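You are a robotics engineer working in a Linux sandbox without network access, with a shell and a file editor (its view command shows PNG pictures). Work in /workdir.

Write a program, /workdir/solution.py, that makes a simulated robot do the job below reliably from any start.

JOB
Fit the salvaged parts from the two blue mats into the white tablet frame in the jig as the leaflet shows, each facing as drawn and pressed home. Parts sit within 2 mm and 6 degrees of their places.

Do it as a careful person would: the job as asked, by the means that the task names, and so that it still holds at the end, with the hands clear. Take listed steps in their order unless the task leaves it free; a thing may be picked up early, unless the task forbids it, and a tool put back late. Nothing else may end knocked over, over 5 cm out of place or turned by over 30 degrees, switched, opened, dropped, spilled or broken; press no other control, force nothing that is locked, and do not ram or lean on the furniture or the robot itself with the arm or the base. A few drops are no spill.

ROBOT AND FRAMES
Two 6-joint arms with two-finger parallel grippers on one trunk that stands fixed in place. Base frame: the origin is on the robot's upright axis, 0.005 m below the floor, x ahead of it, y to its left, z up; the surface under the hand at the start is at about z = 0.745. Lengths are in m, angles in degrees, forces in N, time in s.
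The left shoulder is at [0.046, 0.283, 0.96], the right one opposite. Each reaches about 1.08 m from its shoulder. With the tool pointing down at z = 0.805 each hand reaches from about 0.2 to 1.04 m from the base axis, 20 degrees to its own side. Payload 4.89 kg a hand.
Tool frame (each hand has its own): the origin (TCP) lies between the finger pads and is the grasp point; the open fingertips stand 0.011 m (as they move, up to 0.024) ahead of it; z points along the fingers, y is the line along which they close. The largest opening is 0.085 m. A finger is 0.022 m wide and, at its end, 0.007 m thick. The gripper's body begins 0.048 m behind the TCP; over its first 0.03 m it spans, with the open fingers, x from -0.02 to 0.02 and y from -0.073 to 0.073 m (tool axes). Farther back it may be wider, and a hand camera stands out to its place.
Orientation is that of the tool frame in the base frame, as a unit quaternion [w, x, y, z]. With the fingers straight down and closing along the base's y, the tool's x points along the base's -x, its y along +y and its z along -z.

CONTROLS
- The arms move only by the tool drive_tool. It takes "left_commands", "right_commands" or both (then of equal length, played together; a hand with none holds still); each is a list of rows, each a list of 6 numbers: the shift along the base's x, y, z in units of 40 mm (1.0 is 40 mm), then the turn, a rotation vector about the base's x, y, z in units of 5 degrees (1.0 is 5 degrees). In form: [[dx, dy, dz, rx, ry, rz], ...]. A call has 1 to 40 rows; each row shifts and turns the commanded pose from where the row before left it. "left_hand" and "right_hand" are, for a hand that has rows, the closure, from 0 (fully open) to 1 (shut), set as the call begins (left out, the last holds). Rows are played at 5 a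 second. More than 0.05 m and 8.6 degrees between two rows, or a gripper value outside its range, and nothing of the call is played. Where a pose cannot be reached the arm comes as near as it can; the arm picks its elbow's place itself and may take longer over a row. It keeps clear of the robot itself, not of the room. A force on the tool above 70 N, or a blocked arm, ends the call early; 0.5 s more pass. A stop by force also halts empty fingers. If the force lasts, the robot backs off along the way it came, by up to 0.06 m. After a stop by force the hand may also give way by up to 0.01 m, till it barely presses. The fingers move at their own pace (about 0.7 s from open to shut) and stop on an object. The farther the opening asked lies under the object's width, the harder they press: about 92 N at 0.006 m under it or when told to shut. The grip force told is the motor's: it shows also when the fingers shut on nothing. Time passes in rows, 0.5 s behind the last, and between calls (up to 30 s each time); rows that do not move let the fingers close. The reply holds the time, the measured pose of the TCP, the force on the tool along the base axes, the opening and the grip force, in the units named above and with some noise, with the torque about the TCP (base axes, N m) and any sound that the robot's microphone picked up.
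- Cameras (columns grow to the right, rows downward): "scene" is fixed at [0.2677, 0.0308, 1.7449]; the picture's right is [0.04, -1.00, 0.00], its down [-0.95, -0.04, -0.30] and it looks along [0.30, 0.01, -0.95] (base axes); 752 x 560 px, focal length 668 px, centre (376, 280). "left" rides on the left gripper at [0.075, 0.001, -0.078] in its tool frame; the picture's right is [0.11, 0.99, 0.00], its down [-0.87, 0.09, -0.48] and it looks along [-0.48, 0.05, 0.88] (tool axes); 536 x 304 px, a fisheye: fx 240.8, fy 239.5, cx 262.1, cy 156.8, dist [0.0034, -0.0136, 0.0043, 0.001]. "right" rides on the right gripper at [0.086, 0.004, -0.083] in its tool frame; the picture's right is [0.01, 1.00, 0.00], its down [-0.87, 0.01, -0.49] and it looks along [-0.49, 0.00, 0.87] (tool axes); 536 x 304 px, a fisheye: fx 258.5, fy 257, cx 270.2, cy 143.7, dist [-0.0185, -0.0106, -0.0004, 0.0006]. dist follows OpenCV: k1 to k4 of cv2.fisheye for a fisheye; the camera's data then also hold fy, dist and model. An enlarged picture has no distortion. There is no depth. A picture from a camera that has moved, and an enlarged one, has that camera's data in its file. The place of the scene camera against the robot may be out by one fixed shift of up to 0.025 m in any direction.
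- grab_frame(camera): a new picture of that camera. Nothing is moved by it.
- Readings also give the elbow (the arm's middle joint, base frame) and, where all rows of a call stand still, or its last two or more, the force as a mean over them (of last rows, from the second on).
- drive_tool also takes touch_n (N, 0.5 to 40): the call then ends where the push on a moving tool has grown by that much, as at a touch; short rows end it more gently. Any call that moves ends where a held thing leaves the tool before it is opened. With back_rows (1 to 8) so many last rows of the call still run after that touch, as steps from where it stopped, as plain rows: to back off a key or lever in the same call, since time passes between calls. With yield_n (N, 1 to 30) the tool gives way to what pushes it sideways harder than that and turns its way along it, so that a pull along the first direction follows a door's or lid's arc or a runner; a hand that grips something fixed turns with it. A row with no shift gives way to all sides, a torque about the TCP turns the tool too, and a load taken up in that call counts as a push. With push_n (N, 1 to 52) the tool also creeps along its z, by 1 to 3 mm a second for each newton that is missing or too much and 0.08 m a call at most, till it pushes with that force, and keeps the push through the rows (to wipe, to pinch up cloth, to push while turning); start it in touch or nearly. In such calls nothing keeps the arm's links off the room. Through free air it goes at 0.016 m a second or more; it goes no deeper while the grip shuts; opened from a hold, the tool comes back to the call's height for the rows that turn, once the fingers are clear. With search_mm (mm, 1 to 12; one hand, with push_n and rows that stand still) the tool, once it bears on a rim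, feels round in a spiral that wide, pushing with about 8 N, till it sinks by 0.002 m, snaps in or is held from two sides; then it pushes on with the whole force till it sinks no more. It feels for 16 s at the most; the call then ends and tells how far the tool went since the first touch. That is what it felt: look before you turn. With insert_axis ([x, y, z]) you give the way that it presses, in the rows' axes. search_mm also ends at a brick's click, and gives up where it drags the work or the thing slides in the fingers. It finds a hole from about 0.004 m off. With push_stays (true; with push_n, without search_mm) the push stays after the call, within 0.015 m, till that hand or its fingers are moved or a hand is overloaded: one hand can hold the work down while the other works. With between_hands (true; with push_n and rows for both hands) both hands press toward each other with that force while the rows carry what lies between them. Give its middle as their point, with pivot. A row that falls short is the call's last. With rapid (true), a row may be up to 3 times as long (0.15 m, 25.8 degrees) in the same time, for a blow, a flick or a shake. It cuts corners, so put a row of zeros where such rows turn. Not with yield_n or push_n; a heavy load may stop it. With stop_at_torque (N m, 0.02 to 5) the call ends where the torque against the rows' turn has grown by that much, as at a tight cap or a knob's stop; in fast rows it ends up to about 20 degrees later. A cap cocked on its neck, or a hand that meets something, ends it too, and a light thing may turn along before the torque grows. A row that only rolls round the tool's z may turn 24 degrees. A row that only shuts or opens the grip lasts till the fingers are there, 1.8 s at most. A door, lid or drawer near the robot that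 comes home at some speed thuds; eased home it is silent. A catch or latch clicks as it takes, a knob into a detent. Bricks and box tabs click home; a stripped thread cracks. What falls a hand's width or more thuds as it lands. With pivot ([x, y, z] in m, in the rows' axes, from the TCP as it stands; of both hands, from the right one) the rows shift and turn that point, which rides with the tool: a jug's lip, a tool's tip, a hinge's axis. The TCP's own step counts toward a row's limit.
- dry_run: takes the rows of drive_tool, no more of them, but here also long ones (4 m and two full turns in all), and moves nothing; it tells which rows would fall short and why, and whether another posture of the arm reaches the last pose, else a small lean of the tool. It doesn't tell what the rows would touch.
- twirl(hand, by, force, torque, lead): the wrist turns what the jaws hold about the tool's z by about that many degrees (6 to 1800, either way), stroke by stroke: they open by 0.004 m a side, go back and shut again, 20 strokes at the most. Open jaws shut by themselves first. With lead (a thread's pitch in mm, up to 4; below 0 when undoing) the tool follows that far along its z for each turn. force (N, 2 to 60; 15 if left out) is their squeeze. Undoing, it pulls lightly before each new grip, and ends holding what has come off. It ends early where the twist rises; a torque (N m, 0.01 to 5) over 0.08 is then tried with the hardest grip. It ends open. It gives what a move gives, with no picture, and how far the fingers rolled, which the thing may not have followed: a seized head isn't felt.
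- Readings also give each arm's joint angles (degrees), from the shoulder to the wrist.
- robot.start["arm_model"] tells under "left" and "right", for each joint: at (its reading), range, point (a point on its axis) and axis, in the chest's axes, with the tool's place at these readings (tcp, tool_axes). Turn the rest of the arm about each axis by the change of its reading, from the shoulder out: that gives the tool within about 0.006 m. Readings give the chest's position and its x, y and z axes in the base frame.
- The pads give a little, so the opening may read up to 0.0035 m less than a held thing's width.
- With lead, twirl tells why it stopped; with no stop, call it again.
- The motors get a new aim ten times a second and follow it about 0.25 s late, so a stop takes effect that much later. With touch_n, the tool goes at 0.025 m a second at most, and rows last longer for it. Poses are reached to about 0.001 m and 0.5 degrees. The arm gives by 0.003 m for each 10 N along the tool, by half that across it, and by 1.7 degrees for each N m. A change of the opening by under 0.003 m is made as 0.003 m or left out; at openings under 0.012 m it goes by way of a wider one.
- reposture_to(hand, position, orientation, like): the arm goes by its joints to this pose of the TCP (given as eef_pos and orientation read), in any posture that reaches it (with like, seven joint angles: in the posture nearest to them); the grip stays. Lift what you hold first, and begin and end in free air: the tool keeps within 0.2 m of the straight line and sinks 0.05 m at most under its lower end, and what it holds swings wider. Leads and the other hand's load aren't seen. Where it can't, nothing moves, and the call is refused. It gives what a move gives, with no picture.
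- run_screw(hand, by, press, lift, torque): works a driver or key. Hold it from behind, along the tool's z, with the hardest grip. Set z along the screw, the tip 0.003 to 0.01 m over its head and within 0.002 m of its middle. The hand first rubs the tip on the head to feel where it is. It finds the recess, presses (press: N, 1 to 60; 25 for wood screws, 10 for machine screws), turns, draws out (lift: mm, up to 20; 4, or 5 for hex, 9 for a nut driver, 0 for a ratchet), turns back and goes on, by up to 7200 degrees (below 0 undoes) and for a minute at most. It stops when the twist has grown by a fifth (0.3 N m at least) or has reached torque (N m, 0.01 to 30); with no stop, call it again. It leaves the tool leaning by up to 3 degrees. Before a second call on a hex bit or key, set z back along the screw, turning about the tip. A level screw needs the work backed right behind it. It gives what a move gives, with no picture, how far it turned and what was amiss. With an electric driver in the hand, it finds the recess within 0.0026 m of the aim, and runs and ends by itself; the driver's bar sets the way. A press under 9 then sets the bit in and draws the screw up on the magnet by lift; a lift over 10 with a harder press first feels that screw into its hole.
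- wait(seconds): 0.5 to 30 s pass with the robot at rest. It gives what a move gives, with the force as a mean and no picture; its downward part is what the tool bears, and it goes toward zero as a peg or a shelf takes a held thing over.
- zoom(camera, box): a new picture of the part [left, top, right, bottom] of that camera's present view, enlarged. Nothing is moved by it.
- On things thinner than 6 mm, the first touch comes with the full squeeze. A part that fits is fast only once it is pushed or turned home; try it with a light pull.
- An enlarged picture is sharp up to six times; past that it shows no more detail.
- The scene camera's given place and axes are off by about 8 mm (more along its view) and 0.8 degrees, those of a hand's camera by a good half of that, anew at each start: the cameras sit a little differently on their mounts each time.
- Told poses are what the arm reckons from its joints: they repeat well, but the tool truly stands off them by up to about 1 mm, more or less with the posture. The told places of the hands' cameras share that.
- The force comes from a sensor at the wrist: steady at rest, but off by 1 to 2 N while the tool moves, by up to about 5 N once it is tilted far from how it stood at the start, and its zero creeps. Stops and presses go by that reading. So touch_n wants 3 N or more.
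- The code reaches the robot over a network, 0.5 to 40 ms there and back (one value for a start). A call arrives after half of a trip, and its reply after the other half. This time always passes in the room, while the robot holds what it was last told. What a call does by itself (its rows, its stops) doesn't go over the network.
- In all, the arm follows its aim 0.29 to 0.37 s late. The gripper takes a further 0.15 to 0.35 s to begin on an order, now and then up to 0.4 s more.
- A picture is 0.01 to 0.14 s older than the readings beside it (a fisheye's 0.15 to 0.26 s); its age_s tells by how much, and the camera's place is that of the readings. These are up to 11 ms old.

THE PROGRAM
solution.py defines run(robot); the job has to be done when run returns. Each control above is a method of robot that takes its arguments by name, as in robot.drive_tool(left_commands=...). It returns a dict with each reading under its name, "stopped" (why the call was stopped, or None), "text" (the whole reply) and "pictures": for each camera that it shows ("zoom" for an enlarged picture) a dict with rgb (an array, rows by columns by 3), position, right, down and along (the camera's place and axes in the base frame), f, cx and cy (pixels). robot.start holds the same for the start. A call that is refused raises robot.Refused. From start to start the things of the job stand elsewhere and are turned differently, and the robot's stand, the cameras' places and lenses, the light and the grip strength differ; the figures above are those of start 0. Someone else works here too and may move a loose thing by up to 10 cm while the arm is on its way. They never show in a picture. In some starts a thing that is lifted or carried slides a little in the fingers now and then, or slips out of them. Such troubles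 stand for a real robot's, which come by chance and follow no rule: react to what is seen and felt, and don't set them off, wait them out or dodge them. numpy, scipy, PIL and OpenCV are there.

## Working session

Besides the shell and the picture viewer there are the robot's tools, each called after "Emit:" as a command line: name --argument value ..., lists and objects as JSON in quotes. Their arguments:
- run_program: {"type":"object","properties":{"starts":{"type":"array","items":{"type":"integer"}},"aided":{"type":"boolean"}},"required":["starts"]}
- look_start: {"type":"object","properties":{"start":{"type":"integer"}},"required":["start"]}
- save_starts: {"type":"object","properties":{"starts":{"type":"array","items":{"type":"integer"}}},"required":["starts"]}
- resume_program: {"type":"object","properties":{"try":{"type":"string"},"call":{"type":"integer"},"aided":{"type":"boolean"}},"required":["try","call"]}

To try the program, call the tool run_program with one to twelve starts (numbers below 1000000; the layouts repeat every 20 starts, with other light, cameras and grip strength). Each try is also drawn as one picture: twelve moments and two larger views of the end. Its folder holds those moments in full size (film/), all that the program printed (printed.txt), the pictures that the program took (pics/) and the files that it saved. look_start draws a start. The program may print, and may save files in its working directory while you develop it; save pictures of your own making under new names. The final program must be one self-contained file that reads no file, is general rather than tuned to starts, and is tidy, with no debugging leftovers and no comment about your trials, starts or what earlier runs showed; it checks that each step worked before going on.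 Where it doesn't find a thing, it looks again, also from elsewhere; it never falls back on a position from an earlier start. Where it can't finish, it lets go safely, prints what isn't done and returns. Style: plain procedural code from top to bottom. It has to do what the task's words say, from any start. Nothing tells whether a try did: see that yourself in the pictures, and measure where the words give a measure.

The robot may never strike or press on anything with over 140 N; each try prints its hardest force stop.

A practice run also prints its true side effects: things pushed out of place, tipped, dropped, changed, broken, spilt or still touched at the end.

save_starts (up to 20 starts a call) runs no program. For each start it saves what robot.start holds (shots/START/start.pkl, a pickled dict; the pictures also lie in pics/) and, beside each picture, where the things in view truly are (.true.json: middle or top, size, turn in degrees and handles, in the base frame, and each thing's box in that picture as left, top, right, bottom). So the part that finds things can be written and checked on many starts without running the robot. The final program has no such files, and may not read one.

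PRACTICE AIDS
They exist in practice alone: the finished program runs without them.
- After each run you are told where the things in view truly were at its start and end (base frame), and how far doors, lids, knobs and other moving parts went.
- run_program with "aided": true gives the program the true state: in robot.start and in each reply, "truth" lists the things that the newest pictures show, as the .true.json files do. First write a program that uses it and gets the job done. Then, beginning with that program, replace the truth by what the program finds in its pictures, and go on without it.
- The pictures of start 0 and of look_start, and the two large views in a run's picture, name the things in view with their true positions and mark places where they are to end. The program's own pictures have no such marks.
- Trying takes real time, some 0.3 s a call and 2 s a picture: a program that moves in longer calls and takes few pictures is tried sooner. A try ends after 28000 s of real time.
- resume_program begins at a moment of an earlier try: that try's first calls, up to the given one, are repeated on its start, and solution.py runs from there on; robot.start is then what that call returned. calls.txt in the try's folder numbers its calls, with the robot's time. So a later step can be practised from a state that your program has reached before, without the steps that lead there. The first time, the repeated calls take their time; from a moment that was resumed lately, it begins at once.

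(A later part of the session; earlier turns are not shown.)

```bash
cd /workdir/dev; cat s3_robot.py s4_survey.py
```

```text
# ---------------------------------------------------------------- the hands

UPRIGHT = np.diag([-1.0, 1.0, -1.0, 1.0])
STILL = [0.0] * 6
WIDEST = 85.1
TABLE = 745
REACH = 920  # from the shoulder to the wrist


def read(hand, what):
    return np.array(hand.reply[hand.name + "_" + what])


def opening_of(hand):
    return 1000 * float(read(hand, "gripper_width"))


def hand_pose(hand):
    """The TCP's pose in upright axes: z away from the fingertips, y along the closing, the camera at -x."""
    pose = pose_of(1000 * read(hand, "eef_pos"))
    pose[:3, :3] = Rotation.from_quat(np.roll(read(hand, "orientation"), -1)).as_matrix()
    return pose @ UPRIGHT


def fingertips(hand):
    return carry(hand_pose(hand), (0, 0, -tip_reach(opening_of(hand))))


def holds(hand):
    return opening_of(hand) > 1 and (read(hand, "grasp_force") > 4 or opening_of(hand) > hand.asked + 2)


def load_on(hand):
    return np.array(hand.reply.get(hand.name + "_mean force", read(hand, "force")))


def told_camera(picture):
    pose = pose_of(1000 * np.array(picture["position"]))
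    pose[:3, :3] = Rotation.from_matrix(np.c_[picture["right"], picture["down"], picture["along"]]).as_matrix()
    return pose


def new_hand(robot, name):
    fisheye = robot.start["pictures"][name]
    axis = 1000 * np.array(robot.start["arm_model"][name]["point"][0][:2])
    hand = SimpleNamespace(robot=robot, name=name, reply=robot.start, fisheye=fisheye, axis=axis, fix=np.eye(4),
                           gain=130 / np.median(fisheye["rgb"]), asked=WIDEST, snapped=False)
    hand.mount = inverse(hand_pose(hand)) @ told_camera(fisheye)
    return hand


def wrist_turn(hand, pose):
    """The direction of the arm at this pose, and how far the hand is turned from it."""
    x, y = pose[:2, 3] - hand.axis
    bearing = np.degrees(np.arctan2(y, x) + np.sign(hand.axis[1]) * np.arcsin(min(133 / np.hypot(x, y), 1)))
    return bearing, wrapped(angles_of(pose)[0] - bearing)


def stretch(hand, pose):
    """How far the wrist is from the shoulder at this pose."""
    return length(carry(pose, (0, 0, 255)) - (*hand.axis, 960))


def row(shift=(0, 0, 0), turn=(0, 0, 0)):
    return [float(value) for value in (*np.divide(shift, 40), *np.divide(turn, 5))]


def drive(hand, rows, opening=None, **options):
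    if opening is not None:
        hand.asked = np.clip(opening, 0, WIDEST)
        options[hand.name + "_hand"] = float(1 - hand.asked / WIDEST)
    hand.reply = hand.robot.drive_tool(**{hand.name + "_commands": rows}, **options)
    heard = " ".join(line for line in hand.reply["text"].splitlines() if line.startswith("heard"))
    if "snap" in heard or "pop" in heard:
        hand.snapped = heard.rfind("snap") > heard.rfind("pop")
    return hand.reply


def move(hand, goal, opening=None, stride=40):
    """Go straight to the pose, in the motors' whole steps, turning the way round that the wrist allows."""
    start = hand_pose(hand)
    end = pose_of(start[:3, 3] + np.rint((goal - start)[:3, 3]))
    end[:3, :3] = Rotation.from_rotvec(np.rint(2 * turn_between(start, goal)) / 2, degrees=True).as_matrix() @ start[:3, :3]
    a, b = (np.r_[pose[:3, 3], sum(wrist_turn(hand, pose)), angles_of(pose)[1:]] for pose in (start, end))
    yaw, pitch, roll = np.abs(b - a)[3:]
    count = int(max(length((b - a)[:3]) / stride, np.hypot(yaw + roll, pitch) / 8)) + 1
    way = [pose_of(values[:3], *values[3:]) for values in np.linspace(a, b, count + 1)]
    rows = [row((q - p)[:3, 3], turn_between(p, q)) for p, q in zip(way, way[1:])] + [STILL] * 2
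    for first in range(0, len(rows), 40):
        if drive(hand, rows[first:first + 40], opening)["stopped"]:
            raise RuntimeError("the %s arm was stopped: %s" % (hand.name, hand.reply["stopped"]))


def lower(hand, depth, force=4):
    """Go down slowly by that much at most; tells whether something was touched."""
    return bool(drive(hand, [row((0, 0, -1))] * max(round(depth), 1), touch_n=force)["stopped"])


def rise(hand, height, opening=None):
    count = int(height / 25) + 1
    drive(hand, [row((0, 0, height / count))] * count, opening)


def point_camera(hand, point, distance, yaw, tilt, opening=WIDEST):
    """Set the hand's camera that far from the point, looking at it; with less tilt if the arm is too short."""
    goals = [pose_of(point, yaw, tilt - less) @ pose_of(-carry(hand.mount, (0, 0, distance))) for less in range(0, 28, 4)]
    move(hand, min(goals, key=lambda goal: max(stretch(hand, goal), REACH)), opening)


def park(hand):
    place = pose_of((400, 1.2 * hand.axis[1], TABLE + 200))
    if length((hand_pose(hand) - place)[:3, 3]) > 20:
        move(hand, place)


def release(hand):
    """Open and rise. A light part may cling to a pad, so feel for it and set it down again."""
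    for _ in range(4):
        drive(hand, [STILL], opening_of(hand) + 4)
        rise(hand, 28)
        drive(hand, [STILL], opening_of(hand) - 8)
        if not holds(hand):
            return
        note("ERR clings")  #DEV
        lower(hand, 30)


def let_go(hand):
    """Put down whatever the hand holds, right where it is, and get clear of the work."""
    if holds(hand):
        lower(hand, 40) or lower(hand, 40)
        release(hand)
    if fingertips(hand)[2] < TABLE + 65:
        rise(hand, TABLE + 70 - fingertips(hand)[2])


def stitched(pictures):
    """One lens and image from enlarged pictures that were all taken from one place."""
    f = np.median([p["f"] for p in pictures])
    frames = np.array([(np.array([(0, 0), p["rgb"].shape[1::-1]]) - (p["cx"], p["cy"])) * f / p["f"] for p in pictures])
    low, high = frames[:, 0].min(axis=0), frames[:, 1].max(axis=0)
    image = np.full((*np.rint(high - low).astype(int)[::-1], 3), np.nan, np.float32)
    for picture, (x, y) in zip(pictures, frames[:, 0] - low):
        k = f / picture["f"]
        tile = cv2.warpAffine(np.float32(picture["rgb"]), np.array([(k, 0, x + (k - 1) / 2), (0, k, y + (k - 1) / 2)]),
                              image.shape[1::-1], borderValue=(np.nan,) * 3)
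        shared = (image > 20) & (tile > 20)
        exposure = np.median(image[shared] / tile[shared]) if shared.any() else 1
        image = np.where(np.isnan(image), exposure * tile, image)
    return {**pictures[0], "rgb": np.nan_to_num(image), "f": f, "fy": f, "cx": -low[0], "cy": -low[1]}


def look(hand, points=None, tile=300):
    """A view from the hand's camera: all of it, or round the points, enlarged in tiles of at most so many pixels."""
    tool = hand_pose(hand)
    if points is None:
        picture = hand.robot.grab_frame(camera=hand.name)["pictures"][hand.name]
    else:
        pixels = to_pixels(hand.fisheye, tool @ hand.mount @ hand.fix, points)
        size = np.array(hand.fisheye["rgb"].shape[1::-1])
        low = np.clip(pixels.min(axis=0), 0, size - 40)
        high = np.clip(pixels.max(axis=0), low + 40, size)
        counts = np.ceil((high - low) / tile).astype(int)
        overlap = 16
        step = (high - low - overlap) / counts
        boxes = [np.r_[low + step * at, low + step * at + step + overlap] for at in np.ndindex(*counts)]
        picture = stitched([hand.robot.zoom(camera=hand.name, box=np.rint(box).astype(int).tolist())["pictures"]["zoom"]
                            for box in boxes])
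    image = cv2.GaussianBlur((picture["rgb"] * hand.gain).astype(np.float32), (0, 0), 0.6)
    return SimpleNamespace(lens=picture, camera=told_camera(picture) @ hand.fix, image=image,
                           blockers=gripper_boxes(tool, opening_of(hand)))

# ---------------------------------------------------------------- finding the frame and the parts

JIG = 17  # how far the jig stands out round the frame
STAND = 8  # how high the parts' stands are over the mats
LEAFLET = 125  # the leaflet stands farther than this behind the frame's middle, leaning back


def spot_frame(hand):
    """Look over the table from high up till the frame shows; returns its rough pose and scale."""
    for x, y in ((600, 0), (560, 200), (560, -200), (430, 0)):
        guess = pose_of((x, y, TABLE + 12))
        point_camera(hand, guess[:3, 3], 450, 0, 12)
        view = look(hand)
        for scale in (1.0, 0.94, 1.06, 0.88, 1.12):
            model = build_model(DRAWINGS["frame"], scale)
            for pose in candidates(view, model, guess, 300, count=1):
                nearer = look(hand, around(model, pose, 30))
                pose, share = fit_pose([nearer], model, pose, (9, 9, 30, 5, 0.3, 0.3), (6, 4, 2, 1.5))
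                if share > 0.6:
                    eye = nearer.camera[:3, 3]
                    farther = (guess[2, 3] - eye[2]) / (pose[2, 3] - eye[2])
                    return pose_of(eye + farther * (pose[:3, 3] - eye), angles_of(pose)[0]), scale * farther
    raise RuntimeError("the frame is not to be seen")


def sight_frame(view, model, guess, radius, turn):
    """The frame's pose in this view, or None."""
    for height in (0, -8, 8, -16, 16):
        for pose in candidates(view, model, nudged(guess, (0, 0, height)), radius, turn, count=1):
            pose, share = fit_pose([view], model, pose, (9, 9, 15, 3, 2, 2), (6, 5, 3, 2, 1.2))
            if share > 0.6:
                return pose
    return None


def calibrate(hand, frame, scale):
    """From six views of the frame and a touch, find how the hand's camera sits, the frame's pose and its scale."""
    model, sightings, whites = build_model(DRAWINGS["frame"], scale), [], []
    for aside, distance, yaw, tilt in ((0, 320, 0, 0), (0, 220, -85, 0), (80, 220, 0, 0), (0, 220, 85, 0),
                                       (-80, 220, 0, 0), (0, 170, 0, 20)):
        point_camera(hand, frame[:3, 3] + (0, aside, 0), distance, yaw, tilt)
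        view = look(hand, around(model, frame, 15), 600)
        pose = sight_frame(view, model, frame, 30, 4)
        if pose is not None:
            index, seen, _ = measure_edges(view, model, pose, 1.0)
            sightings.append((told_camera(view.lens), index, carry(inverse(view.camera), seen)))
            white = carry(pose, model.spots[(model.colours == WHITE).all(axis=1)])
            whites.append(np.median(colours_at(view, white[None, in_sight(view, white)])[0], axis=0))
    if len(sightings) < 5:
        raise RuntimeError("the %s camera does not see the frame well" % hand.name)

    def errors(values, touches):
        pose, cameras = nudged(frame, values[6:12]), [nudged(told, values[:6]) for told, _, _ in sightings]
        return np.concatenate([edge_errors(model, pose, camera[:3, 3], index, carry(camera, seen), 1 + values[12])
                               for camera, (_, index, seen) in zip(cameras, sightings)]
                              + [np.full(300, carry(inverse(pose), tip)[2]) for tip in touches])

    values = least_squares(errors, np.zeros(13), x_scale="jac", loss="soft_l1", f_scale=0.3, args=([],)).x
    move(hand, pose_of(nudged(frame, values[6:12])[:3, 3] + (0, 0, tip_reach(0) + 14)), 0)
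    if not lower(hand, 28):
        raise RuntimeError("the %s hand does not feel the frame" % hand.name)
    tip = fingertips(hand)
    note("touch", carry(inverse(nudged(frame, values[6:12])), tip))  #DEV
    rise(hand, 60)
    values = least_squares(errors, values, x_scale="jac", loss="soft_l1", f_scale=0.3, args=([tip],)).x
    hand.fix, frame = nudged(np.eye(4), values[:6]), nudged(frame, values[6:12])
    hand.gain = hand.gain / np.median(whites, axis=0) * WHITE
    note("calibrate", hand.name, len(sightings), values[:6], 1000 * scale * (1 + values[12]), frame)  #DEV
    return frame, scale * (1 + values[12])


def fitted_parts(job):
    return [(part.model, seat_of(job, part)) for part in job.parts if part.done]


def track_frame(job, hand, covering=()):
    """Measure the frame anew, for it lies loose in the jig; if need be from farther off. Tells whether it was seen."""
    hidden, back = [*fitted_parts(job), *covering], hand_pose(hand)
    view = without(look(hand, around(job.model, job.frame, 5), 600), hidden)
    frame, share = fit_pose([view], job.model, job.frame, (3, 3, 1, 1, 0.4, 0.4), (4, 2, 1.2, 0.8))
    note("frame", share, inverse(job.frame) @ frame)  #DEV
    if share < 0.7:
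        point_camera(hand, job.frame[:3, 3], 280, angles_of(back)[0], 0, None)
        view = without(look(hand, corners_of(pose_of(job.frame[:3, 3]), 230), 200), fitted_parts(job))
        keep("frame", views=[view], frame=job.frame, scale=job.scale)  #DEV
        frame = sight_frame(view, job.model, level(job.frame), 110, 30)
        note("frame again", frame)  #DEV
        move(hand, back)
    if frame is not None:
        job.frame = frame
    return frame is not None


def use_hand(job, hand):
    """Get the other hand out of this one's way."""
    for other in job.hands:
        if other is not hand:
            park(other)
    return hand


def nearer_hand(job, place):
    return use_hand(job, min(job.hands, key=lambda hand: length(place[:2] - hand.axis)))


def find_mats(job):
    """The two blue mats from left to right, each as its pose and half of its sides."""
    centre, cell = job.frame[:3, 3] - (0, 0, 10), 3
    grid = ground_grid(centre, 650, cell)
    mask = np.zeros(grid.shape[:2], bool)
    for places in ([(10, -230, 0), (-20, 0, 0), (10, 230, 0)], [(-60, 350, 0), (-60, -350, 0)]):
        for place in centre + places:
            hand = nearer_hand(job, place)
            point_camera(hand, place, 470, 0, 12)
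            view = look(hand)
            red, green, blue = colours_at(view, grid).transpose(2, 0, 1)
            mask |= (blue > 1.3 * red) & (blue > green) & (blue > 40) & in_sight(view, grid) & covers(pose_of(place), 360, grid)
        solid = cv2.morphologyEx(mask.astype(np.uint8), cv2.MORPH_OPEN, np.ones((3, 3), np.uint8))
        outlines, _ = cv2.findContours(solid, cv2.RETR_EXTERNAL, cv2.CHAIN_APPROX_SIMPLE)
        boxes = [cv2.minAreaRect(cell * outline) for outline in outlines if cv2.contourArea(cell * outline) > 20000]
        mats = [(pose_of(grid[0, 0] + (*middle, 0), yaw), np.array(size) / 2) for middle, size, yaw in boxes]
        mats.sort(key=lambda mat: length(mat[0][:3, 3] - centre))
        note("mats", mats)  #DEV
        if len(mats) >= 2:
            return sorted(mats[:2], key=lambda mat: -mat[0][1, 3])
    raise RuntimeError("the two blue mats are not to be seen")


def is_plain(part):
    return len(DRAWINGS[part.name]) == 1


def seat_of(job, part):
    return job.frame @ part.seat


def other_parts(job, part):
    """The models and poses of the other parts, as far as they are known."""
    return [(other.model, seat_of(job, other) if other.done else other.pose)
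            for other in job.parts if other is not part and not other.lost]


def survey(job, area, half, yaw=0):
    """A sharp view of a rectangle."""
    hand = nearer_hand(job, area[:3, 3])
    point_camera(hand, area[:3, 3], 385, yaw, 12)
    return look(hand, corners_of(area, half), 130)


def spot_parts(job):
    """Give each part the place on the mats where it shows best; the richly marked ones choose first."""
    surveys, height = [(survey(job, mat, half), raised(mat, STAND), half - 10) for mat, half in job.mats], None
    keep("survey", views=[s[0] for s in surveys], middles=[s[1] for s in surveys], scale=job.scale)  #DEV
    for part in sorted(job.parts, key=lambda part: (is_plain(part), -part.model.size.prod())):
        others = other_parts(job, part)
        _, pose, view = best_of((*recognise(without(view, others, 8), part.model, area, half, part.period / 2), view)
                                for view, area, half in surveys)
        quality, pose = recognise(view, part.model, level(pose), 8)
        note("spot", part.name, quality, pose)  #DEV
        if quality > GOOD and height is not None:
            part.pose = level(along_sight(view, pose, height - pose[2, 3]))
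        else:
            quality, part.pose, _ = examine(job, part, pose[:3, 3], [TOP])
        part.home, part.lost = part.pose, quality <= GOOD
        if height is None and not part.lost:
            height = part.pose[2, 3]
    for part in job.parts:
        if part.lost:
            find(job, part, [])
            part.home = part.pose


def judge(part, face, views, pose):
    """What is added to a face's match, and which face is up.

    A can's top is dimpled; the key counts as top up till it fails to snap in.
    """
    if not is_plain(part) or face == SIDE:
        return {TOP: 0.2, SIDE: -0.05, BACK: 0}[face], face
    if part.name.endswith("can"):
        return 0, TOP if np.mean([dimple_contrast(view, part.faces[face], pose) for view in views]) > 6 else BACK
    return (0 if part.doubted == (face == BACK) else -1), face


def examine(job, part, place, faces, margin=8):
    """Look at the place from above and from two sides: how well the part shows there, its pose and its upper face."""
    mat, size = job.mats[0][0], part.model.size.max()
    hand, radius, views = nearer_hand(job, place), margin + size / 3, []
    guess = pose_of((*place[:2], job.frame[2, 3] if covers(job.frame, job.model.size / 2 + JIG, place) else mat[2, 3] + 3))
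    for yaw, tilt in ((0, 20), (55, 0), (-55, 0)):
        point_camera(hand, guess[:3, 3], 185, yaw, tilt)
        views.append(without(look(hand, corners_of(guess, radius + size / 2 + 8), 600), other_parts(job, part)))
        if len(views) == 1:
            sightings = [recognise(views[0], part.faces[face], guess, radius, heights=(0, 5, -5)) for face in faces]
            if best_of(sightings)[0] < FAINT:
                note("  examine", "-", best_of(sightings)[0], place)  #DEV
                return 0.0, guess, TOP
    keep("examine " + part.name, views=views, place=guess[:3, 3], radius=radius, scale=job.scale, frame=job.frame, all=_D.truth)  #DEV
    table = SimpleNamespace(size=np.inf, body=-4)
    solids, matches = [(table, mat), (job.model, job.frame)] + other_parts(job, part), []
    for face, (_, sighting) in zip(faces, sightings):
        quality, pose = settle(views, part.faces[face], sighting, solids)
        bonus, upper = judge(part, face, views, pose)
        note("  examine", face, quality, bonus, upper, pose)  #DEV
        matches.append((quality + bonus, pose, upper))
    return best_of(matches)


def find(job, part, places):
    """Examine the places, given as (place, margin, doubt), and if need be all the table, till the part shows.

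    A match counts for less where the part has been reached for in vain.
    """
    best = 0.0, part.pose, TOP
    for source, enough in ((places, SURE), (far_places(job, part), GOOD)):
        for place, margin, doubt in source:
            quality, pose, face = examine(job, part, place, range(len(part.faces)), margin)
            vain = sum(length((pose - earlier)[:2, 3]) < 10 for earlier in part.sightings)
            best = best_of([best, (quality - doubt - 0.04 * min(vain, 6), pose, face)])
            if best[0] > enough:
                break
        if best[0] > LIKELY:
            break
    if best[0] < FAINT:
        raise LookupError("the %s is not to be seen" % part.name)
    _, part.pose, part.face = best
    part.model, part.lost = part.faces[part.face], False
    part.sightings.append(part.pose)


def by_leaflet(job, part, place):
    return place[0] > max(job.frame[0, 3] + LEAFLET, part.home[0, 3] + 10)


def far_places(job, part):
    """Look over the mats, the frame and what lies round them for places where the part may be."""
    places = [corner for mat, half in job.mats for corner in corners_of(mat, half / 2)] + [job.frame[:3, 3]]
    places.sort(key=lambda place: length(place - part.pose[:3, 3]))
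    rounds = [(0, TOP), (45, TOP)] + [(0, BACK), (0, SIDE)] * (len(part.faces) > 1)
    for (yaw, face), place in itertools.product(rounds, [part.pose[:3, 3], *places]):
        area = pose_of((*place[:2], job.frame[2, 3]))
        view = without(survey(job, area, 150, yaw), other_parts(job, part))
        quality, pose = recognise(view, part.faces[face], area, 150, heights=(-10, 0))
        note("search", part.name, place, quality, pose)  #DEV
        keep("search " + part.name, views=[view], middle=area, pose=pose, scale=job.scale)  #DEV
        if quality > (GOOD if face != TOP or by_leaflet(job, part, pose[:3, 3]) else FAINT):
            yield pose[:3, 3], 8, 0.2


def overview(job, part):
    """A view of the part's first place, the frame and what lies round them."""
    corners = np.vstack([corners_of(pose_of(part.home[:3, 3]), 130), around(job.model, job.frame, 40)])
    middle = (corners.min(axis=0) + corners.max(axis=0)) / 2
    hand = nearer_hand(job, middle)
    point_camera(hand, middle + (70, 0, 0), 450, 0, 12)
    return look(hand, corners, 220)


def changed_places(job, part, before):
    """Where, apart from the part's first place, a new overview differs from the earlier one, and by how much."""
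    after, size = overview(job, part), part.faces[TOP].size
    keep("change " + part.name, views=[before, after], frame=job.frame, home=part.home, scale=job.scale)  #DEV
    grid = ground_grid((part.home + job.frame)[:3, 3] / 2, 380, 1)
    old, new = colours_at(before, grid), colours_at(after, grid)
    seen = in_sight(before, grid) & in_sight(after, grid) & old.any(axis=2) & new.any(axis=2)
    seen = cv2.erode(np.uint8(seen & ~covers(part.home, size / 2, grid)), np.ones((11, 11))) > 0
    old, new = (cv2.GaussianBlur(np.log(image + 25), (0, 0), 0.7) for image in (old, new))
    new -= np.median((new - old)[seen], axis=0)
    bounds, change = np.array([cv2.erode(old, None), cv2.dilate(old, None)]), 1
    for shift in itertools.product(range(-6, 7, 2), repeat=2):
        excess = length(new - np.clip(new, *np.roll(bounds, shift, axis=(1, 2))), axis=2)
        excess = np.tanh(np.maximum(excess / 0.15 - 0.3, 0)) * seen
        change = np.minimum(change, cv2.GaussianBlur(excess, (0, 0), size.mean() / 4))
    peaks = (change == cv2.dilate(change, np.ones((21, 21)))) & (change > 0.2)
    for value, place in sorted(zip(change[peaks], grid[peaks]), key=lambda p: -p[0])[:4]: note("  change", value, place)  #DEV
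    ranked = sorted(zip(grid[peaks], change[peaks]), key=lambda peak: -peak[1])
    return [(place, amount) for place, amount in ranked if not by_leaflet(job, part, place)][:3]


def likely_places(job, part, before):
    """Where the part was left, where something has changed, and round its first place."""
    if not part.lost:
        yield part.pose[:3, 3], 14, 0
    for place, amount in changed_places(job, part, before):
        yield place, 8, max(0.6 - amount, 0) / 2
    yield part.home[:3, 3], 35, 0.1
```

```bash
cd /workdir/dev; cat devtail.py; cat show.sh
```

```text
# ---- dev only
import pickle, time, traceback
np.set_printoptions(precision=2, suppress=True, linewidth=220)
_D = SimpleNamespace(log=None, n=0, t=0.0, k=0, all=[])
def _f(a):
    if isinstance(a, np.ndarray) and a.shape == (4, 4):
        return "<%.2f %.2f %.2f | %.2f %.2f %.2f>" % (*a[:3, 3], *angles_of(a))
    if isinstance(a, (float, np.floating)):
        return "%.3f" % a
    if isinstance(a, (list, tuple)):
        return "[" + " ".join(_f(x) for x in a) + "]"
    return str(a)
def note(*a):
    s = "%d %.0f " % (_D.n, _D.t) + " ".join(_f(x) for x in a)
    if _D.log is None: print(s)
    else: _D.log.write(s + "\n"); _D.log.flush()
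def keep(tag, **k):
    if _D.log is None: return
    def slim(v):
        if isinstance(v, SimpleNamespace) and hasattr(v, "image"):
            return SimpleNamespace(lens={**v.lens, "rgb": cv2.imencode(".png", np.clip(np.rint(v.lens["rgb"]), 0, 255).astype(np.uint8))[1]}, camera=v.camera, blockers=v.blockers,
                                   gain=v.image.mean(axis=(0, 1)) / v.lens["rgb"].mean(axis=(0, 1)))
        if isinstance(v, list): return [slim(x) for x in v]
        return v
    pickle.dump({a: slim(v) for a, v in k.items()}, open("k%04d_%s.pkl" % (_D.n, tag.replace(" ", "_")), "wb"))
class _R:
    def __init__(s, r): s.r = r; s.start = r.start; s.Refused = r.Refused
    def __getattr__(s, name):
        def call(**k):
            _D.n += 1
            if _D.n > globals().get('LIMIT', 2200): raise OSError('dev call limit')
            r = getattr(s.r, name)(**k)
            _D.t = r.get("time", _D.t)
            if name in ("zoom", "grab_frame"): _D.truth = r.get("truth") or []; _D.all = (_D.all + _D.truth)[-300:]
            if name in ("drive_tool", "wait"):
                o = {a: v for a, v in k.items() if "commands" not in a}
                for h in ("left", "right"):
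                    if h + "_commands" in k:
                        extra = [l for l in r["text"].split("\n") if l and not l.startswith(("left_", "right_", "time", "chest", "left joints", "right joints"))]
                        note("   .", h[0], len(k[h + "_commands"]), {a: round(v, 2) if isinstance(v, float) else v for a, v in o.items()} or "", np.array(r[h + "_eef_pos"]) * 1000, np.array(r[h + "_force"]),
                             "w %.1f g %.0f" % (r[h + "_gripper_width"] * 1000, r[h + "_grasp_force"]), " / ".join(extra)[:400])
            return r
        return call
_run = run
def run(robot):
    _D.log = open("log.txt", "w"); t = time.time()
    try: _run(_R(robot))
    except Exception: note(traceback.format_exc()); print(traceback.format_exc()[-600:])
    note("real", time.time() - t, "cpu", time.process_time())

if "mischief" not in globals():
    def mischief(part, seat): return seat
if "mishap" not in globals():
    def mishap(*a): pass

def print(*a, **k): note("PRINT", *a) if _D.log else __import__("builtins").print(*a, **k)
#!/bin/bash
awk -v a=$2 -v b=$3 '$1>=a && $1<=b' /workdir/runs/$1/log.txt | sed -e 's/(.* hand): the force on the tool changed by as much as was asked.*/TOUCH/' -e 's/  */ /g' -e "s/'//g" | cut -c1-${4:-200}
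```

```bash
cd /workdir/dev; cat s1_models.py s2_vision.py
```

```text
"""Fit the salvaged parts from the two blue mats into the tablet frame, in the leaflet's order.

Lengths are in mm and angles in degrees. A pose is a 4 x 4 matrix into the base frame.
"""
import itertools
from types import SimpleNamespace

import cv2
import numpy as np
from scipy.optimize import least_squares
from scipy.spatial.transform import Rotation

# ---------------------------------------------------------------- what the things look like

WHITE, BEIGE, STEEL, SILVER = (200, 200, 196), (165, 163, 142), (128, 130, 134), (175, 175, 170)
GREY, DARK, BLACK = (125, 122, 120), (62, 62, 64), (45, 45, 47)
GOLD, BRASS, YELLOW, ORANGE = (195, 155, 70), (130, 105, 52), (205, 155, 45), (175, 98, 58)
RED, GREEN, TEAL, NAVY, LENS = (115, 40, 38), (55, 110, 62), (45, 105, 112), (45, 72, 100), (25, 30, 65)
CREAM, IVORY, GILT = (185, 183, 162), (175, 173, 165), (190, 150, 70)
SHINY = (SILVER, GILT)


def mirrored(x, y, dx, dy, *rest):
    """The same patch at x +- dx and y +- dy."""
    return [(x + a, y + b, *rest) for a in {-dx, dx} for b in {-dy, dy}]


# A drawing lists patches (x, y, width, length, corner radius, height, colour) in painting order,
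# the outline first, facing as in the leaflet's view from above. The true size is measured.
DRAWINGS = {
    "frame": [
        (0, 0, 246, 168, 10, 0, WHITE), (-0.6, 19.08, 160.9, 113.9, 1, 0, STEEL),
        *[(x, y, 48.1, 8.15, 0, 0, CREAM) for x in (-41, 41) for y in (-12, 20, 52)],
        (-13, -57, 120, 28, 7, 0, BEIGE), (82, -57, 40, 20, 6, 0, BEIGE),
        (-102, -16, 20, 40, 6, 0, BEIGE), (104, -8, 20, 40, 6, 0, BEIGE),
        (-103, -61, 16, 9.6, 4, 0, BEIGE), (-93, 30, 12, 24, 4.5, 0, BEIGE),
        (-99, 66, 11, 11, 4, 0, BEIGE), (96, 68, 26, 10, 4, 0, BEIGE), (104, 38, 13, 13, 4.5, 0, BEIGE),
        (88.86, -35.9, 7.65, 7.65, 1, 0, DARK), (-114.56, 17.93, 2.6, 11.95, 0, 0, DARK),
        (-112.04, -43.9, 5.65, 3.68, 0, 0, DARK)],
    "main board": [
        (0, 0, 120, 28, 1, 1.6, GREEN), (33.25, 2.6, 11.8, 5.7, 0, 2.4, SILVER),
        (27, -5.5, 12.2, 5.7, 0, 2.4, SILVER), (39.1, -6.6, 5, 4.3, 0, 2.4, SILVER),
        *mirrored(-38, 0, 11.9, 7.9, 5.4, 5.4, 0, 3.8, WHITE),
        *mirrored(0, 0, 7.9, 7.9, 5.4, 5.4, 0, 3.8, WHITE),
        *mirrored(51, 0, 3.7, 5.7, 3.8, 3.8, 0, 3.8, WHITE),
        (-38, 0, 26.8, 18.8, 0, 2.8, GOLD), (-38, 0, 25.2, 17.2, 0, 2.8, DARK),
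        (0, 0, 18.8, 18.8, 0, 2.8, GOLD), (0, 0, 17.2, 17.2, 0, 2.8, DARK), (51, 0, 8, 12, 0, 2.8, WHITE)],
    "charging board": [
        (0, 0, 40, 20, 1, 1.6, TEAL),
        *[(x, y, size, size, size / 2, 1.6, colour) for size, colour in ((3.6, GOLD), (1.7, BLACK))
          for x, y in ((12.4, 7.3), (-12.4, 7.3), (-12.4, -7.3))],
        (-0.8, -3.1, 10.2, 4.9, 0, 2.5, DARK), (8.5, -6.6, 8.4, 6.6, 1, 2.5, SILVER), (-12, 0, 8, 12, 0, 2.8, WHITE)],
    "long shield can": [(0, 0, 26, 18, 1, 2.6, SILVER)],
    "square shield can": [(0, 0, 18, 18, 1, 2.6, SILVER)],
    "flex link": [
        (0, 0, 40, 9, 0, 2.4, ORANGE), *mirrored(0, 0, 16, 0, 8, 12, 0, 2.9, ORANGE),
        *mirrored(0, 0, 16, 0, 6.1, 10.1, 0, 3, SILVER)],
    "headphone jack": [
        (0, 0, 16, 9.5, 0.5, 5.25, IVORY), (-6.4, 0, 2.8, 8.4, 0, 5.3, BLACK),
        *[(x, 0, 1.5, 8, 0, 5.3, GILT) for x in (-2, 2, 5.5)]],
    "side key": [(0, 0, 4.2, 21, 1.2, 5.4, GREY)],
    "camera module": [(0, 0, 10.6, 10.6, 0.3, 4.9, SILVER), (0, 0, 8.8, 8.8, 4.4, 6, BLACK),
                      (0, 0, 4.4, 4.4, 2.2, 6.2, LENS)],
    "aerial block": [
        (0, 0, 12, 24, 1, 3.6, BRASS), (-3.5, 0.5, 2.1, 20, 0, 3.6, GILT), (0, 0, 2.1, 21, 0, 3.6, GILT),
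        (3.5, -0.5, 2.1, 20, 0, 3.6, GILT), (-1.75, 9.5, 5.6, 2, 0, 3.6, GILT), (1.75, -9.5, 5.6, 2, 0, 3.6, GILT)],
    "buzzer motor": [(0, 0, 13, 13, 1.5, 3.6, RED), (0, 0, 10, 10, 5, 5.25, SILVER)],
    "narrow board": [
        (0, 0, 26, 10, 1, 1.5, NAVY), (-2.7, -1.2, 9.6, 4.4, 0, 2.4, SILVER),
        (-3.65, 3, 1.4, 2.3, 0, 1.9, GOLD), (8, 0, 6, 6, 0, 2.65, WHITE)],
    "speaker": [
        (0, 0, 20, 40, 2, 5, BLACK), *mirrored(0, 0, 4, 16, 3.1, 3.1, 0, 5, GOLD),
        (0, 0, 13.1, 24, 4, 5, GREY), (0, 0, 10.6, 21.1, 3, 5, DARK)],
    "battery": [
        (0, 0, 56, 100, 2, 4, WHITE), (0, 5, 46, 70, 1, 4, DARK), (0, -45, 56, 10, 0, 4, YELLOW),
        *mirrored(0, -45.5, 12, 0, 6, 5, 0, 4, (225, 195, 110))],
}

TOP, SIDE, BACK = range(3)


def faces_of(name):
    """Drawings of a part with its top up, on its side and on its back; the long parts do not tumble."""
    drawing = DRAWINGS[name]
    _, _, width, depth, _, body, colour = drawing[0]
    short, long = sorted((width, depth))
    height = max(patch[5] for patch in drawing)
    if long > 60:
        return [drawing]
    if name == "flex link":
        return [drawing, mirrored(0, 0, 16, 0, 8, 3, 0, 12, ORANGE), drawing[:3]]
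    if name.endswith("board"):
        body, colour = 2.4, BLACK
    return [drawing, [(0, 0, long, body, 0, short, colour)], [(0, 0, long, short, 1, height, colour)]]
# ---------------------------------------------------------------- geometry

inverse = np.linalg.inv
length = np.linalg.norm


def pose_of(position=(0, 0, 0), yaw=0, pitch=0, roll=0):
    pose = np.eye(4)
    pose[:3, :3] = Rotation.from_euler("ZYX", [yaw, pitch, roll], degrees=True).as_matrix()
    pose[:3, 3] = position
    return pose


def nudged(pose, change):
    """The pose shifted and turned in its own axes by (x, y, z, yaw, pitch, roll)."""
    return pose @ pose_of(change[:3], *change[3:6])


def angles_of(pose):
    return Rotation.from_matrix(pose[:3, :3]).as_euler("ZYX", degrees=True)


def raised(pose, height):
    return pose_of((0, 0, height)) @ pose


def level(pose, height=0):
    return pose_of(pose[:3, 3] + (0, 0, height), angles_of(pose)[0])


def turn_between(pose, other):
    return Rotation.from_matrix(other[:3, :3] @ pose[:3, :3].T).as_rotvec(degrees=True)


def carry(pose, points):
    return np.asarray(points, float) @ pose[:3, :3].T + pose[:3, 3]


def corners_of(pose, half):
    """The corners of a rectangle at this pose, given half of its sides."""
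    return carry(pose, np.c_[np.array([(-1, -1), (1, -1), (1, 1), (-1, 1)]) * half, np.zeros(4)])


def around(model, pose, margin=0):
    """The corners of a thing's outline, widened by the margin."""
    return corners_of(pose, model.size / 2 + margin)


def covers(pose, half, points):
    """Which points lie over or under a rectangle at this pose."""
    return (np.abs(carry(inverse(pose), points)[..., :2]) <= half).all(axis=-1)


def wrapped(angle, period=360):
    return (angle + period / 2) % period - period / 2


def best_of(matches):
    """Of tuples that begin with a score, the one that scores highest."""
    return max(matches, key=lambda match: match[0])


def tip_reach(opening):
    """How far the fingertips stand ahead of the TCP: they swing on links."""
    return np.sqrt(57.15 ** 2 - (opening / 2 - 6) ** 2) - 33.15


def outside_by(patch, points):
    """Signed distance of the points from a patch's border."""
    x, y, width, depth, radius = patch[:5]
    gap = np.abs(points[..., :2] - (x, y)) - (width / 2 - radius, depth / 2 - radius)
    return length(np.maximum(gap, 0), axis=-1) + np.minimum(gap.max(axis=-1), 0) - radius


def patch_at(shapes, points):
    """Index of the patch that shows at each point, -1 for none."""
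    index = np.full(len(points), -1)
    for i, shape in enumerate(shapes):
        index[outside_by(shape, points) < 0] = i
    return index


def border_of(shape, spacing):
    """Points on a patch's border, and the outward normals there."""
    x, y, width, depth, radius, height = shape
    if np.isclose(2 * radius, width):
        turn = np.linspace(0, 2 * np.pi, int(np.pi * width / spacing) + 4, endpoint=False)
        normals = np.c_[np.cos(turn), np.sin(turn), 0 * turn]
        return (x, y, height) + radius * normals, normals
    points, normals = [], []
    for nx, ny in ((1, 0), (-1, 0), (0, 1), (0, -1)):
        half = max((depth if nx else width) / 2 - max(radius, 0.5), 0)
        count = int(2 * half / spacing) + 1
        for along in ((np.arange(count) + 0.5) / count * 2 - 1) * half:
            points.append((x + nx * width / 2 + ny * along, y + ny * depth / 2 + nx * along, height))
            normals.append((nx, ny, 0))
    return np.array(points), np.array(normals, float)


def build_model(drawing, scale, rough=False):
    """A drawing as edge points (with normal, colour step and drop) and as coloured spots.

    A rough model also counts edges that run into the foot of their side face.
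    """
    shapes = np.array([patch[:6] for patch in drawing], float) * scale
    colours = np.array([patch[6] for patch in drawing], float)
    shiny = np.array([patch[6] in SHINY for patch in drawing])
    size = 2 * (np.abs(shapes[:, :2]) + shapes[:, 2:4] / 2).max(axis=0)
    spacing = np.clip(size.max() / 70, 0.4, 1.5)
    edges = []
    for i, shape in enumerate(shapes):
        points, normals = border_of(shape, spacing)
        inner, outer = patch_at(shapes, points - 0.1 * normals), patch_at(shapes, points + 0.3 * normals)
        drop = shape[5] - np.where(outer < 0, 0, shapes[outer, 5])
        step = np.where(outer[:, None] < 0, 0, colours[i] - colours[outer])
        keep = (inner == i) & (outer < i) & (drop >= 0) & np.where(outer < 0, drop > 0, step.any(axis=1))
        step /= np.maximum(length(step, axis=1, keepdims=True), 1)
        step[shiny[i] | shiny[outer]] = 0
        edges.append(np.c_[points, normals, step, drop][keep])
    feet = edges[0] * (1, 1, 0, 1, 1, 1, 0, 0, 0, -1)
    edges = np.vstack(edges + [feet])
    spots = np.array(list(itertools.product(np.linspace(-0.46, 0.46, 24), repeat=2))) * size
    owner = patch_at(shapes, spots)
    spots, owner = np.c_[spots, shapes[owner, 5]][owner >= 0], owner[owner >= 0]
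    sides = np.rint(np.arctan2(edges[:, 4], edges[:, 3]) / (np.pi / 2)).astype(int) % 4
    return SimpleNamespace(size=size, height=shapes[:, 5].max(), body=shapes[0, 5], spacing=spacing, rough=rough,
                           points=edges[:, :3], normals=edges[:, 3:6], steps=edges[:, 6:9], drops=edges[:, 9],
                           sides=sides, spots=spots, colours=colours[owner])


# ---------------------------------------------------------------- seeing

FAINT, LIKELY, GOOD, SURE = 0.3, 0.45, 0.62, 0.8  # how well a model matches a view


def to_pixels(lens, camera, points):
    local = carry(inverse(camera), points)
    flat = local[..., :2] / np.maximum(local[..., 2:], 1e-3)
    if lens.get("model") == "fisheye":
        radius = np.maximum(length(flat, axis=-1, keepdims=True), 1e-9)
        angle = np.arctan(radius)
        flat = flat / radius * angle * np.polyval([*lens["dist"][::-1], 1], angle ** 2)
    return flat * (lens["f"], lens.get("fy", lens["f"])) + (lens["cx"] - 0.5, lens["cy"] - 0.5)


def colours_at(view, points):
    """The picture's colours at a two-dimensional array of points."""
    pixels = to_pixels(view.lens, view.camera, points).astype(np.float32)
    return cv2.remap(view.image, pixels, None, cv2.INTER_LINEAR, borderMode=cv2.BORDER_REPLICATE)


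def pixel_size(view, point):
    return length(point - view.camera[:3, 3]) / view.lens["f"]


def in_sight(view, points):
    """Which points are in the picture and not behind one of the view's blocking boxes."""
    pixels = to_pixels(view.lens, view.camera, points)
    seen = ((pixels > 3) & (pixels < np.array(view.image.shape[1::-1]) - 4)).all(axis=-1)
    for pose, low, high in view.blockers:
        eye = carry(inverse(pose), view.camera[:3, 3])
        ray = carry(inverse(pose), points) - eye + 1e-9
        a, b = (np.array(low) - eye) / ray, (np.array(high) - eye) / ray
        enter, leave = np.minimum(a, b).max(axis=-1), np.maximum(a, b).min(axis=-1)
        seen &= (enter > leave) | (enter > 1) | (leave < 0)
    return seen


def gripper_boxes(tool, opening):
    """The fingers and the body as boxes in the hand's upright axes."""
    tip, inner = -tip_reach(opening), opening / 2
    boxes = [(tool, (-22, -inner - 45, tip + 40), (22, -inner + 2, 120)),
             (tool, (-22, inner - 2, tip + 40), (22, inner + 45, 120)), (tool, (-38, -45, 45), (38, 45, 150))]
    for side in (-1, 1):
        boxes.append((tool, (-11.5, side * (inner + 0.3), tip), (11.5, side * (inner + 9), tip + 42)))
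        boxes.append((tool, (-9, side * (inner + 7), tip + 1), (9, side * (inner + 20), tip + 42)))
    return boxes


def along_sight(view, pose, rise):
    """The pose shifted along the view's line of sight till it is so much higher."""
    ray = (pose - view.camera)[:3, 3]
    return pose_of(ray * rise / ray[2]) @ pose


def without(view, things, headroom=0.5):
    """The view with what lies behind these (model, pose) pairs counted as hidden."""
    boxes = [(pose, (*(-model.size / 2 - 1.5), -2), (*(model.size / 2 + 1.5), model.body + headroom))
             for model, pose in things]
    return SimpleNamespace(**{**vars(view), "blockers": view.blockers + boxes})


def clean_edges(view, model, pose):
    """The edge points that show clearly, and the room round each up to the other edge of its side face."""
    to_eye = carry(inverse(pose), view.camera[:3, 3]) - model.points
    face = np.abs(model.drops) * (to_eye * model.normals).sum(axis=1) / to_eye[:, 2]
    clear = (face > 1) | ((face < 0.25) | model.rough) & (model.drops >= 0)
    index = np.flatnonzero(in_sight(view, carry(pose, model.points)) & clear)
    return index, np.where(face > 1, face / 2, np.inf)[index]


def measure_edges(view, model, pose, span):
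    """Seek each edge within the span: the indices found, where they are, and the indices sought."""
    index, room = clean_edges(view, model, pose)
    if not len(index):
        return index, np.zeros((0, 3)), index
    points, normals, steps = model.points[index], model.normals[index], model.steps[index]
    pixel = pixel_size(view, pose[:3, 3])
    count = max(int(2 * span / pixel), 4)
    offsets = np.arange(-count, count + 1) * pixel / 2
    lines = points[:, None] + offsets[:, None] * normals[:, None]
    sideways = np.cross(normals, (0, 0, model.spacing))[:, None]
    profile = np.mean([colours_at(view, carry(pose, lines + k * sideways)) for k in np.linspace(-0.5, 0.5, 5)], axis=0)
    slope = cv2.Sobel(cv2.GaussianBlur(profile, (7, 1), 1.2), -1, 1, 0, ksize=1)
    slope /= profile.mean(axis=(1, 2), keepdims=True) + 30
    strength = np.where(steps.any(axis=1)[:, None], -(slope * steps[:, None]).sum(axis=2), length(slope, axis=2))
    before, middle, after = strength[:, :-2], strength[:, 1:-1], strength[:, 2:]
    peaks = np.where((middle > before) & (middle >= after) & (middle > 0.025), middle, 0)
    away = offsets[1:-1] / np.minimum(room, offsets[-1])[:, None]
    peaks *= np.exp(-away ** 2) * (np.abs(away) < 1)
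    best = peaks.argmax(axis=1)
    at = np.arange(len(index)), best
    bend = np.minimum(before[at] - 2 * middle[at] + after[at], -1e-9)
    offset = offsets[best + 1] + pixel / 4 * (before[at] - after[at]) / bend
    found = peaks[at] > 0
    return index[found], carry(pose, points + offset[:, None] * normals)[found], index


def edge_errors(model, pose, eye, index, seen, scale=1.0):
    """How far the lines of sight through the seen points pass from the model's edges."""
    back = inverse(pose)
    eye = carry(back, eye)
    rays, points = carry(back, seen) - eye, model.points[index] * scale
    hits = eye + rays * ((points[:, 2] - eye[2]) / rays[:, 2])[:, None]
    return ((hits - points) * model.normals[index]).sum(axis=1)


def softened(errors, width):
    """Errors for a least-squares fit in which those beyond the width hardly count."""
    return np.sign(errors) * np.sqrt(np.log1p((errors / width) ** 2))


def fit_pose(views, model, guess, freedom, spans=(1.5, 0.8, 0.5)):
    """Fit the model's edges to the views. Freedom tells how far each of the six values may be out.

    Returns the pose and the share of the edges that were seen where it has them; all four sides count alike.
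    """
    freedom, change = np.array(freedom, float), np.zeros(6)
    for span in spans:
        found = [(view.camera[:3, 3], *measure_edges(view, model, nudged(guess, change * freedom), span))
                 for view in views]
        if sum(len(index) for _, index, _, _ in found) < 12:
            return guess, 0.0

        def errors(change):
            pose = nudged(guess, change * freedom)
            return np.concatenate([edge_errors(model, pose, eye, index, seen) for eye, index, seen, _ in found])

        change = least_squares(lambda c: np.r_[0.4 * softened(errors(c), span / 4), c], change,
                               x_scale="jac", ftol=1e-4).x
    near = max(0.25, 0.7 * max(pixel_size(view, guess[:3, 3]) for view in views))
    hits = model.sides[np.concatenate([index for _, index, _, _ in found])][np.abs(errors(change)) < near]
    sought = model.sides[np.concatenate([index for *_, index in found])]
    weights = 1 / (np.bincount(sought) + 2)
    return nudged(guess, change * freedom), weights[hits].sum() / weights[sought].sum()


def colour_error(view, model, pose):
    """How unlike the drawing's colours those at this pose are; brightness counts little."""
    spots = carry(pose, model.spots)
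    seen = in_sight(view, spots)
    if seen.mean() < 0.3:
        return np.inf
    ratio = np.log((colours_at(view, spots[None, seen])[0] + 25) / (model.colours[seen] + 25))
    light = ratio.mean(axis=1)
    tint = length(ratio - light[:, None], axis=1).mean()
    tint += 4 * max(tint - 0.12 - np.log(model.colours + 25).std(axis=1).mean(), 0)
    return tint + 0.3 * np.abs(light - np.median(light)).mean() + 0.5 * max(abs(np.median(light)) - 0.35, 0)


def ground_grid(centre, half, cell):
    """A level rectangle of points round the centre; rows run along y, columns along x."""
    x, y = np.meshgrid(*(np.arange(-count, count + 1) * cell for count in np.ones(2) * half // cell))
    return np.dstack([x, y, 0 * x]) + centre


def edge_features(view, grid, cell):
    """For each cell the direction of the brightness step, and the line of any colour step."""
    shrink = cell / pixel_size(view, grid.mean(axis=(0, 1)))
    smooth = SimpleNamespace(**{**vars(view), "image": cv2.GaussianBlur(view.image, (0, 0), 0.4 * shrink)})
    image = np.log(colours_at(smooth, grid) + 30)
    gx, gy = cv2.Sobel(image, -1, 1, 0) / 8, cv2.Sobel(image, -1, 0, 1) / 8
    power = (gx ** 2 + gy ** 2).mean(axis=2)
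    power = (power + cv2.GaussianBlur(power, (0, 0), 1.5)) / 2 + 0.025 ** 2
    features = np.dstack([gx.mean(axis=2) / np.sqrt(power), gy.mean(axis=2) / np.sqrt(power),
                          (gx ** 2 - gy ** 2).mean(axis=2) / power, (2 * gx * gy).mean(axis=2) / power])
    return (features * in_sight(view, grid)[..., None]).astype(np.float32)


def candidates(view, model, guess, radius, turn=180, count=4):
    """The poses within the radius (one, or one for each axis) and the turn of the guess whose edges match best."""
    plane, tilt, reach = level(guess), angles_of(guess)[1:], length(model.size) / 2
    eye = carry(inverse(plane), view.camera[:3, 3])
    cell = max(np.clip(reach / 45, 0.35, 2.5), 0.8 * pixel_size(view, plane[:3, 3]), np.max(radius) / 280)
    half = int((reach + model.height) / cell) + 2
    grid = ground_grid(0, radius + (half + 1) * cell, cell)
    features = edge_features(view, carry(plane, grid), cell)
    sign = np.where(np.abs(model.steps.sum(axis=1)) > 1.5, -np.sign(model.steps.sum(axis=1)), 0)
    best, best_yaw, upper = -np.inf, 0, model.drops >= 0
    for yaw in np.linspace(-turn, turn, 2 * int(np.radians(turn) * reach / cell / 2.5) + 3):
        pose = pose_of(0, yaw, *tilt)
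        rays = carry(pose, model.points) - eye
        cells = (eye - rays * eye[2] / rays[:, 2:]) / cell + half
        column, row = np.clip(np.rint(cells[:, :2]).astype(int), 0, 2 * half).T
        nx, ny, _ = pose[:3, :3] @ model.normals.T
        template = np.zeros((2 * half + 1, 2 * half + 1, 4), np.float32)
        wanted = np.c_[sign * nx, sign * ny, (sign == 0) * (nx ** 2 - ny ** 2), (sign == 0) * 2 * nx * ny]
        np.add.at(template, (row[upper], column[upper]), wanted[upper])
        score = cv2.matchTemplate(features, template, cv2.TM_CCORR) / upper.sum()
        best_yaw, best = np.where(score > best, yaw, best_yaw), np.maximum(score, best)
    places, poses = grid[half:-half, half:-half], []
    for _ in range(count):
        at = np.unravel_index(best.argmax(), best.shape)
        if best[at] > 0.15:
            poses.append(plane @ pose_of(places[at], best_yaw[at], *tilt))
        best[length(places - places[at], axis=2) < max(0.3 * model.size.min(), 2)] = 0
    return poses


def recognise(view, model, guess, radius, turn=180, heights=(0,)):
    """How well (up to 1) and where the thing shows best within the radius and turn of the guess."""
    best = 0.0, guess
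    for height in heights:
        poses = candidates(view, model, raised(guess, height), radius, turn)
        if turn == 180:
            poses += [nudged(pose, (0, 0, 0, 180)) for pose in poses]
        for pose in poses:
            pose, share = fit_pose([view], model, pose, (3, 3, 2, 5, 1, 1))
            quality = share - 0.5 * colour_error(view, model, pose)
            if quality > best[0]:
                best = quality, pose
        if best[0] > SURE:
            break
    return best


def triangulate(views, poses, model):
    """The first of the poses, shifted to where the lines of sight to the thing's top cross."""
    top = (0, 0, model.points[model.drops >= 0, 2].mean())
    points = [carry(pose, top) for pose in poses]
    rays = [point - view.camera[:3, 3] for view, point in zip(views, points)]
    across = [np.eye(3) - np.outer(ray, ray) / (ray @ ray) for ray in rays]
    crossing = np.linalg.solve(sum(across), sum(matrix @ point for matrix, point in zip(across, points)))
    return pose_of(crossing - points[0]) @ poses[0]


def sunk_by(model, pose, solids):
    """How deep the thing at this pose would stick in the solids, which are (model, pose) pairs."""
    underside, depth = carry(pose, model.spots * (1, 1, 0)), 0
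    for solid, place in solids:
        under_top = solid.body - carry(inverse(place), underside)[:, 2]
        depth = np.maximum(depth, under_top * covers(place, solid.size / 2, underside))
    return np.median(depth)


def settle(views, model, sighting, solids):
    """How well and where the thing fits all the views; it is sought along the first view's line of sight."""
    wide, matches = 1.5 + model.size.max() / 25, []
    for height in range(-8, 17, 4):
        pose, share = fit_pose(views, model, along_sight(views[0], sighting, height), (3, 3, 6, 5, 15, 15),
                               (wide, wide, wide / 2, 1, 0.5))
        colour = np.median([colour_error(view, model, pose) for view in views])
        matches.append((share - 0.5 * colour - 0.12 * np.clip(sunk_by(model, pose, solids) - 1, 0, 3), pose))
    quality, pose = best_of(matches)
    if np.ptp(around(model, pose)[:, 2]) < 2.8:
        pose = level(nudged(pose, (0, 0, model.height)), -model.height)
    return quality, pose


def dimple_contrast(view, model, pose):
    """How strongly small spots stand out from the grain on the thing's upper face."""
    grid = ground_grid((0, 0, model.height), 0.37 * model.size.min(), 0.15)
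    image = cv2.GaussianBlur(np.log(colours_at(view, carry(pose, grid)).mean(axis=2) + 25), (0, 0), 2.5)
    xx, yy, xy = (cv2.Sobel(image, -1, *order)[6:-6, 6:-6] for order in ((2, 0), (0, 2), (1, 1)))
    roundness = np.abs(xx + yy) - np.hypot(xx - yy, 2 * xy)
    return roundness.max() / (np.median(np.abs(xx + yy)) + 0.001)
```

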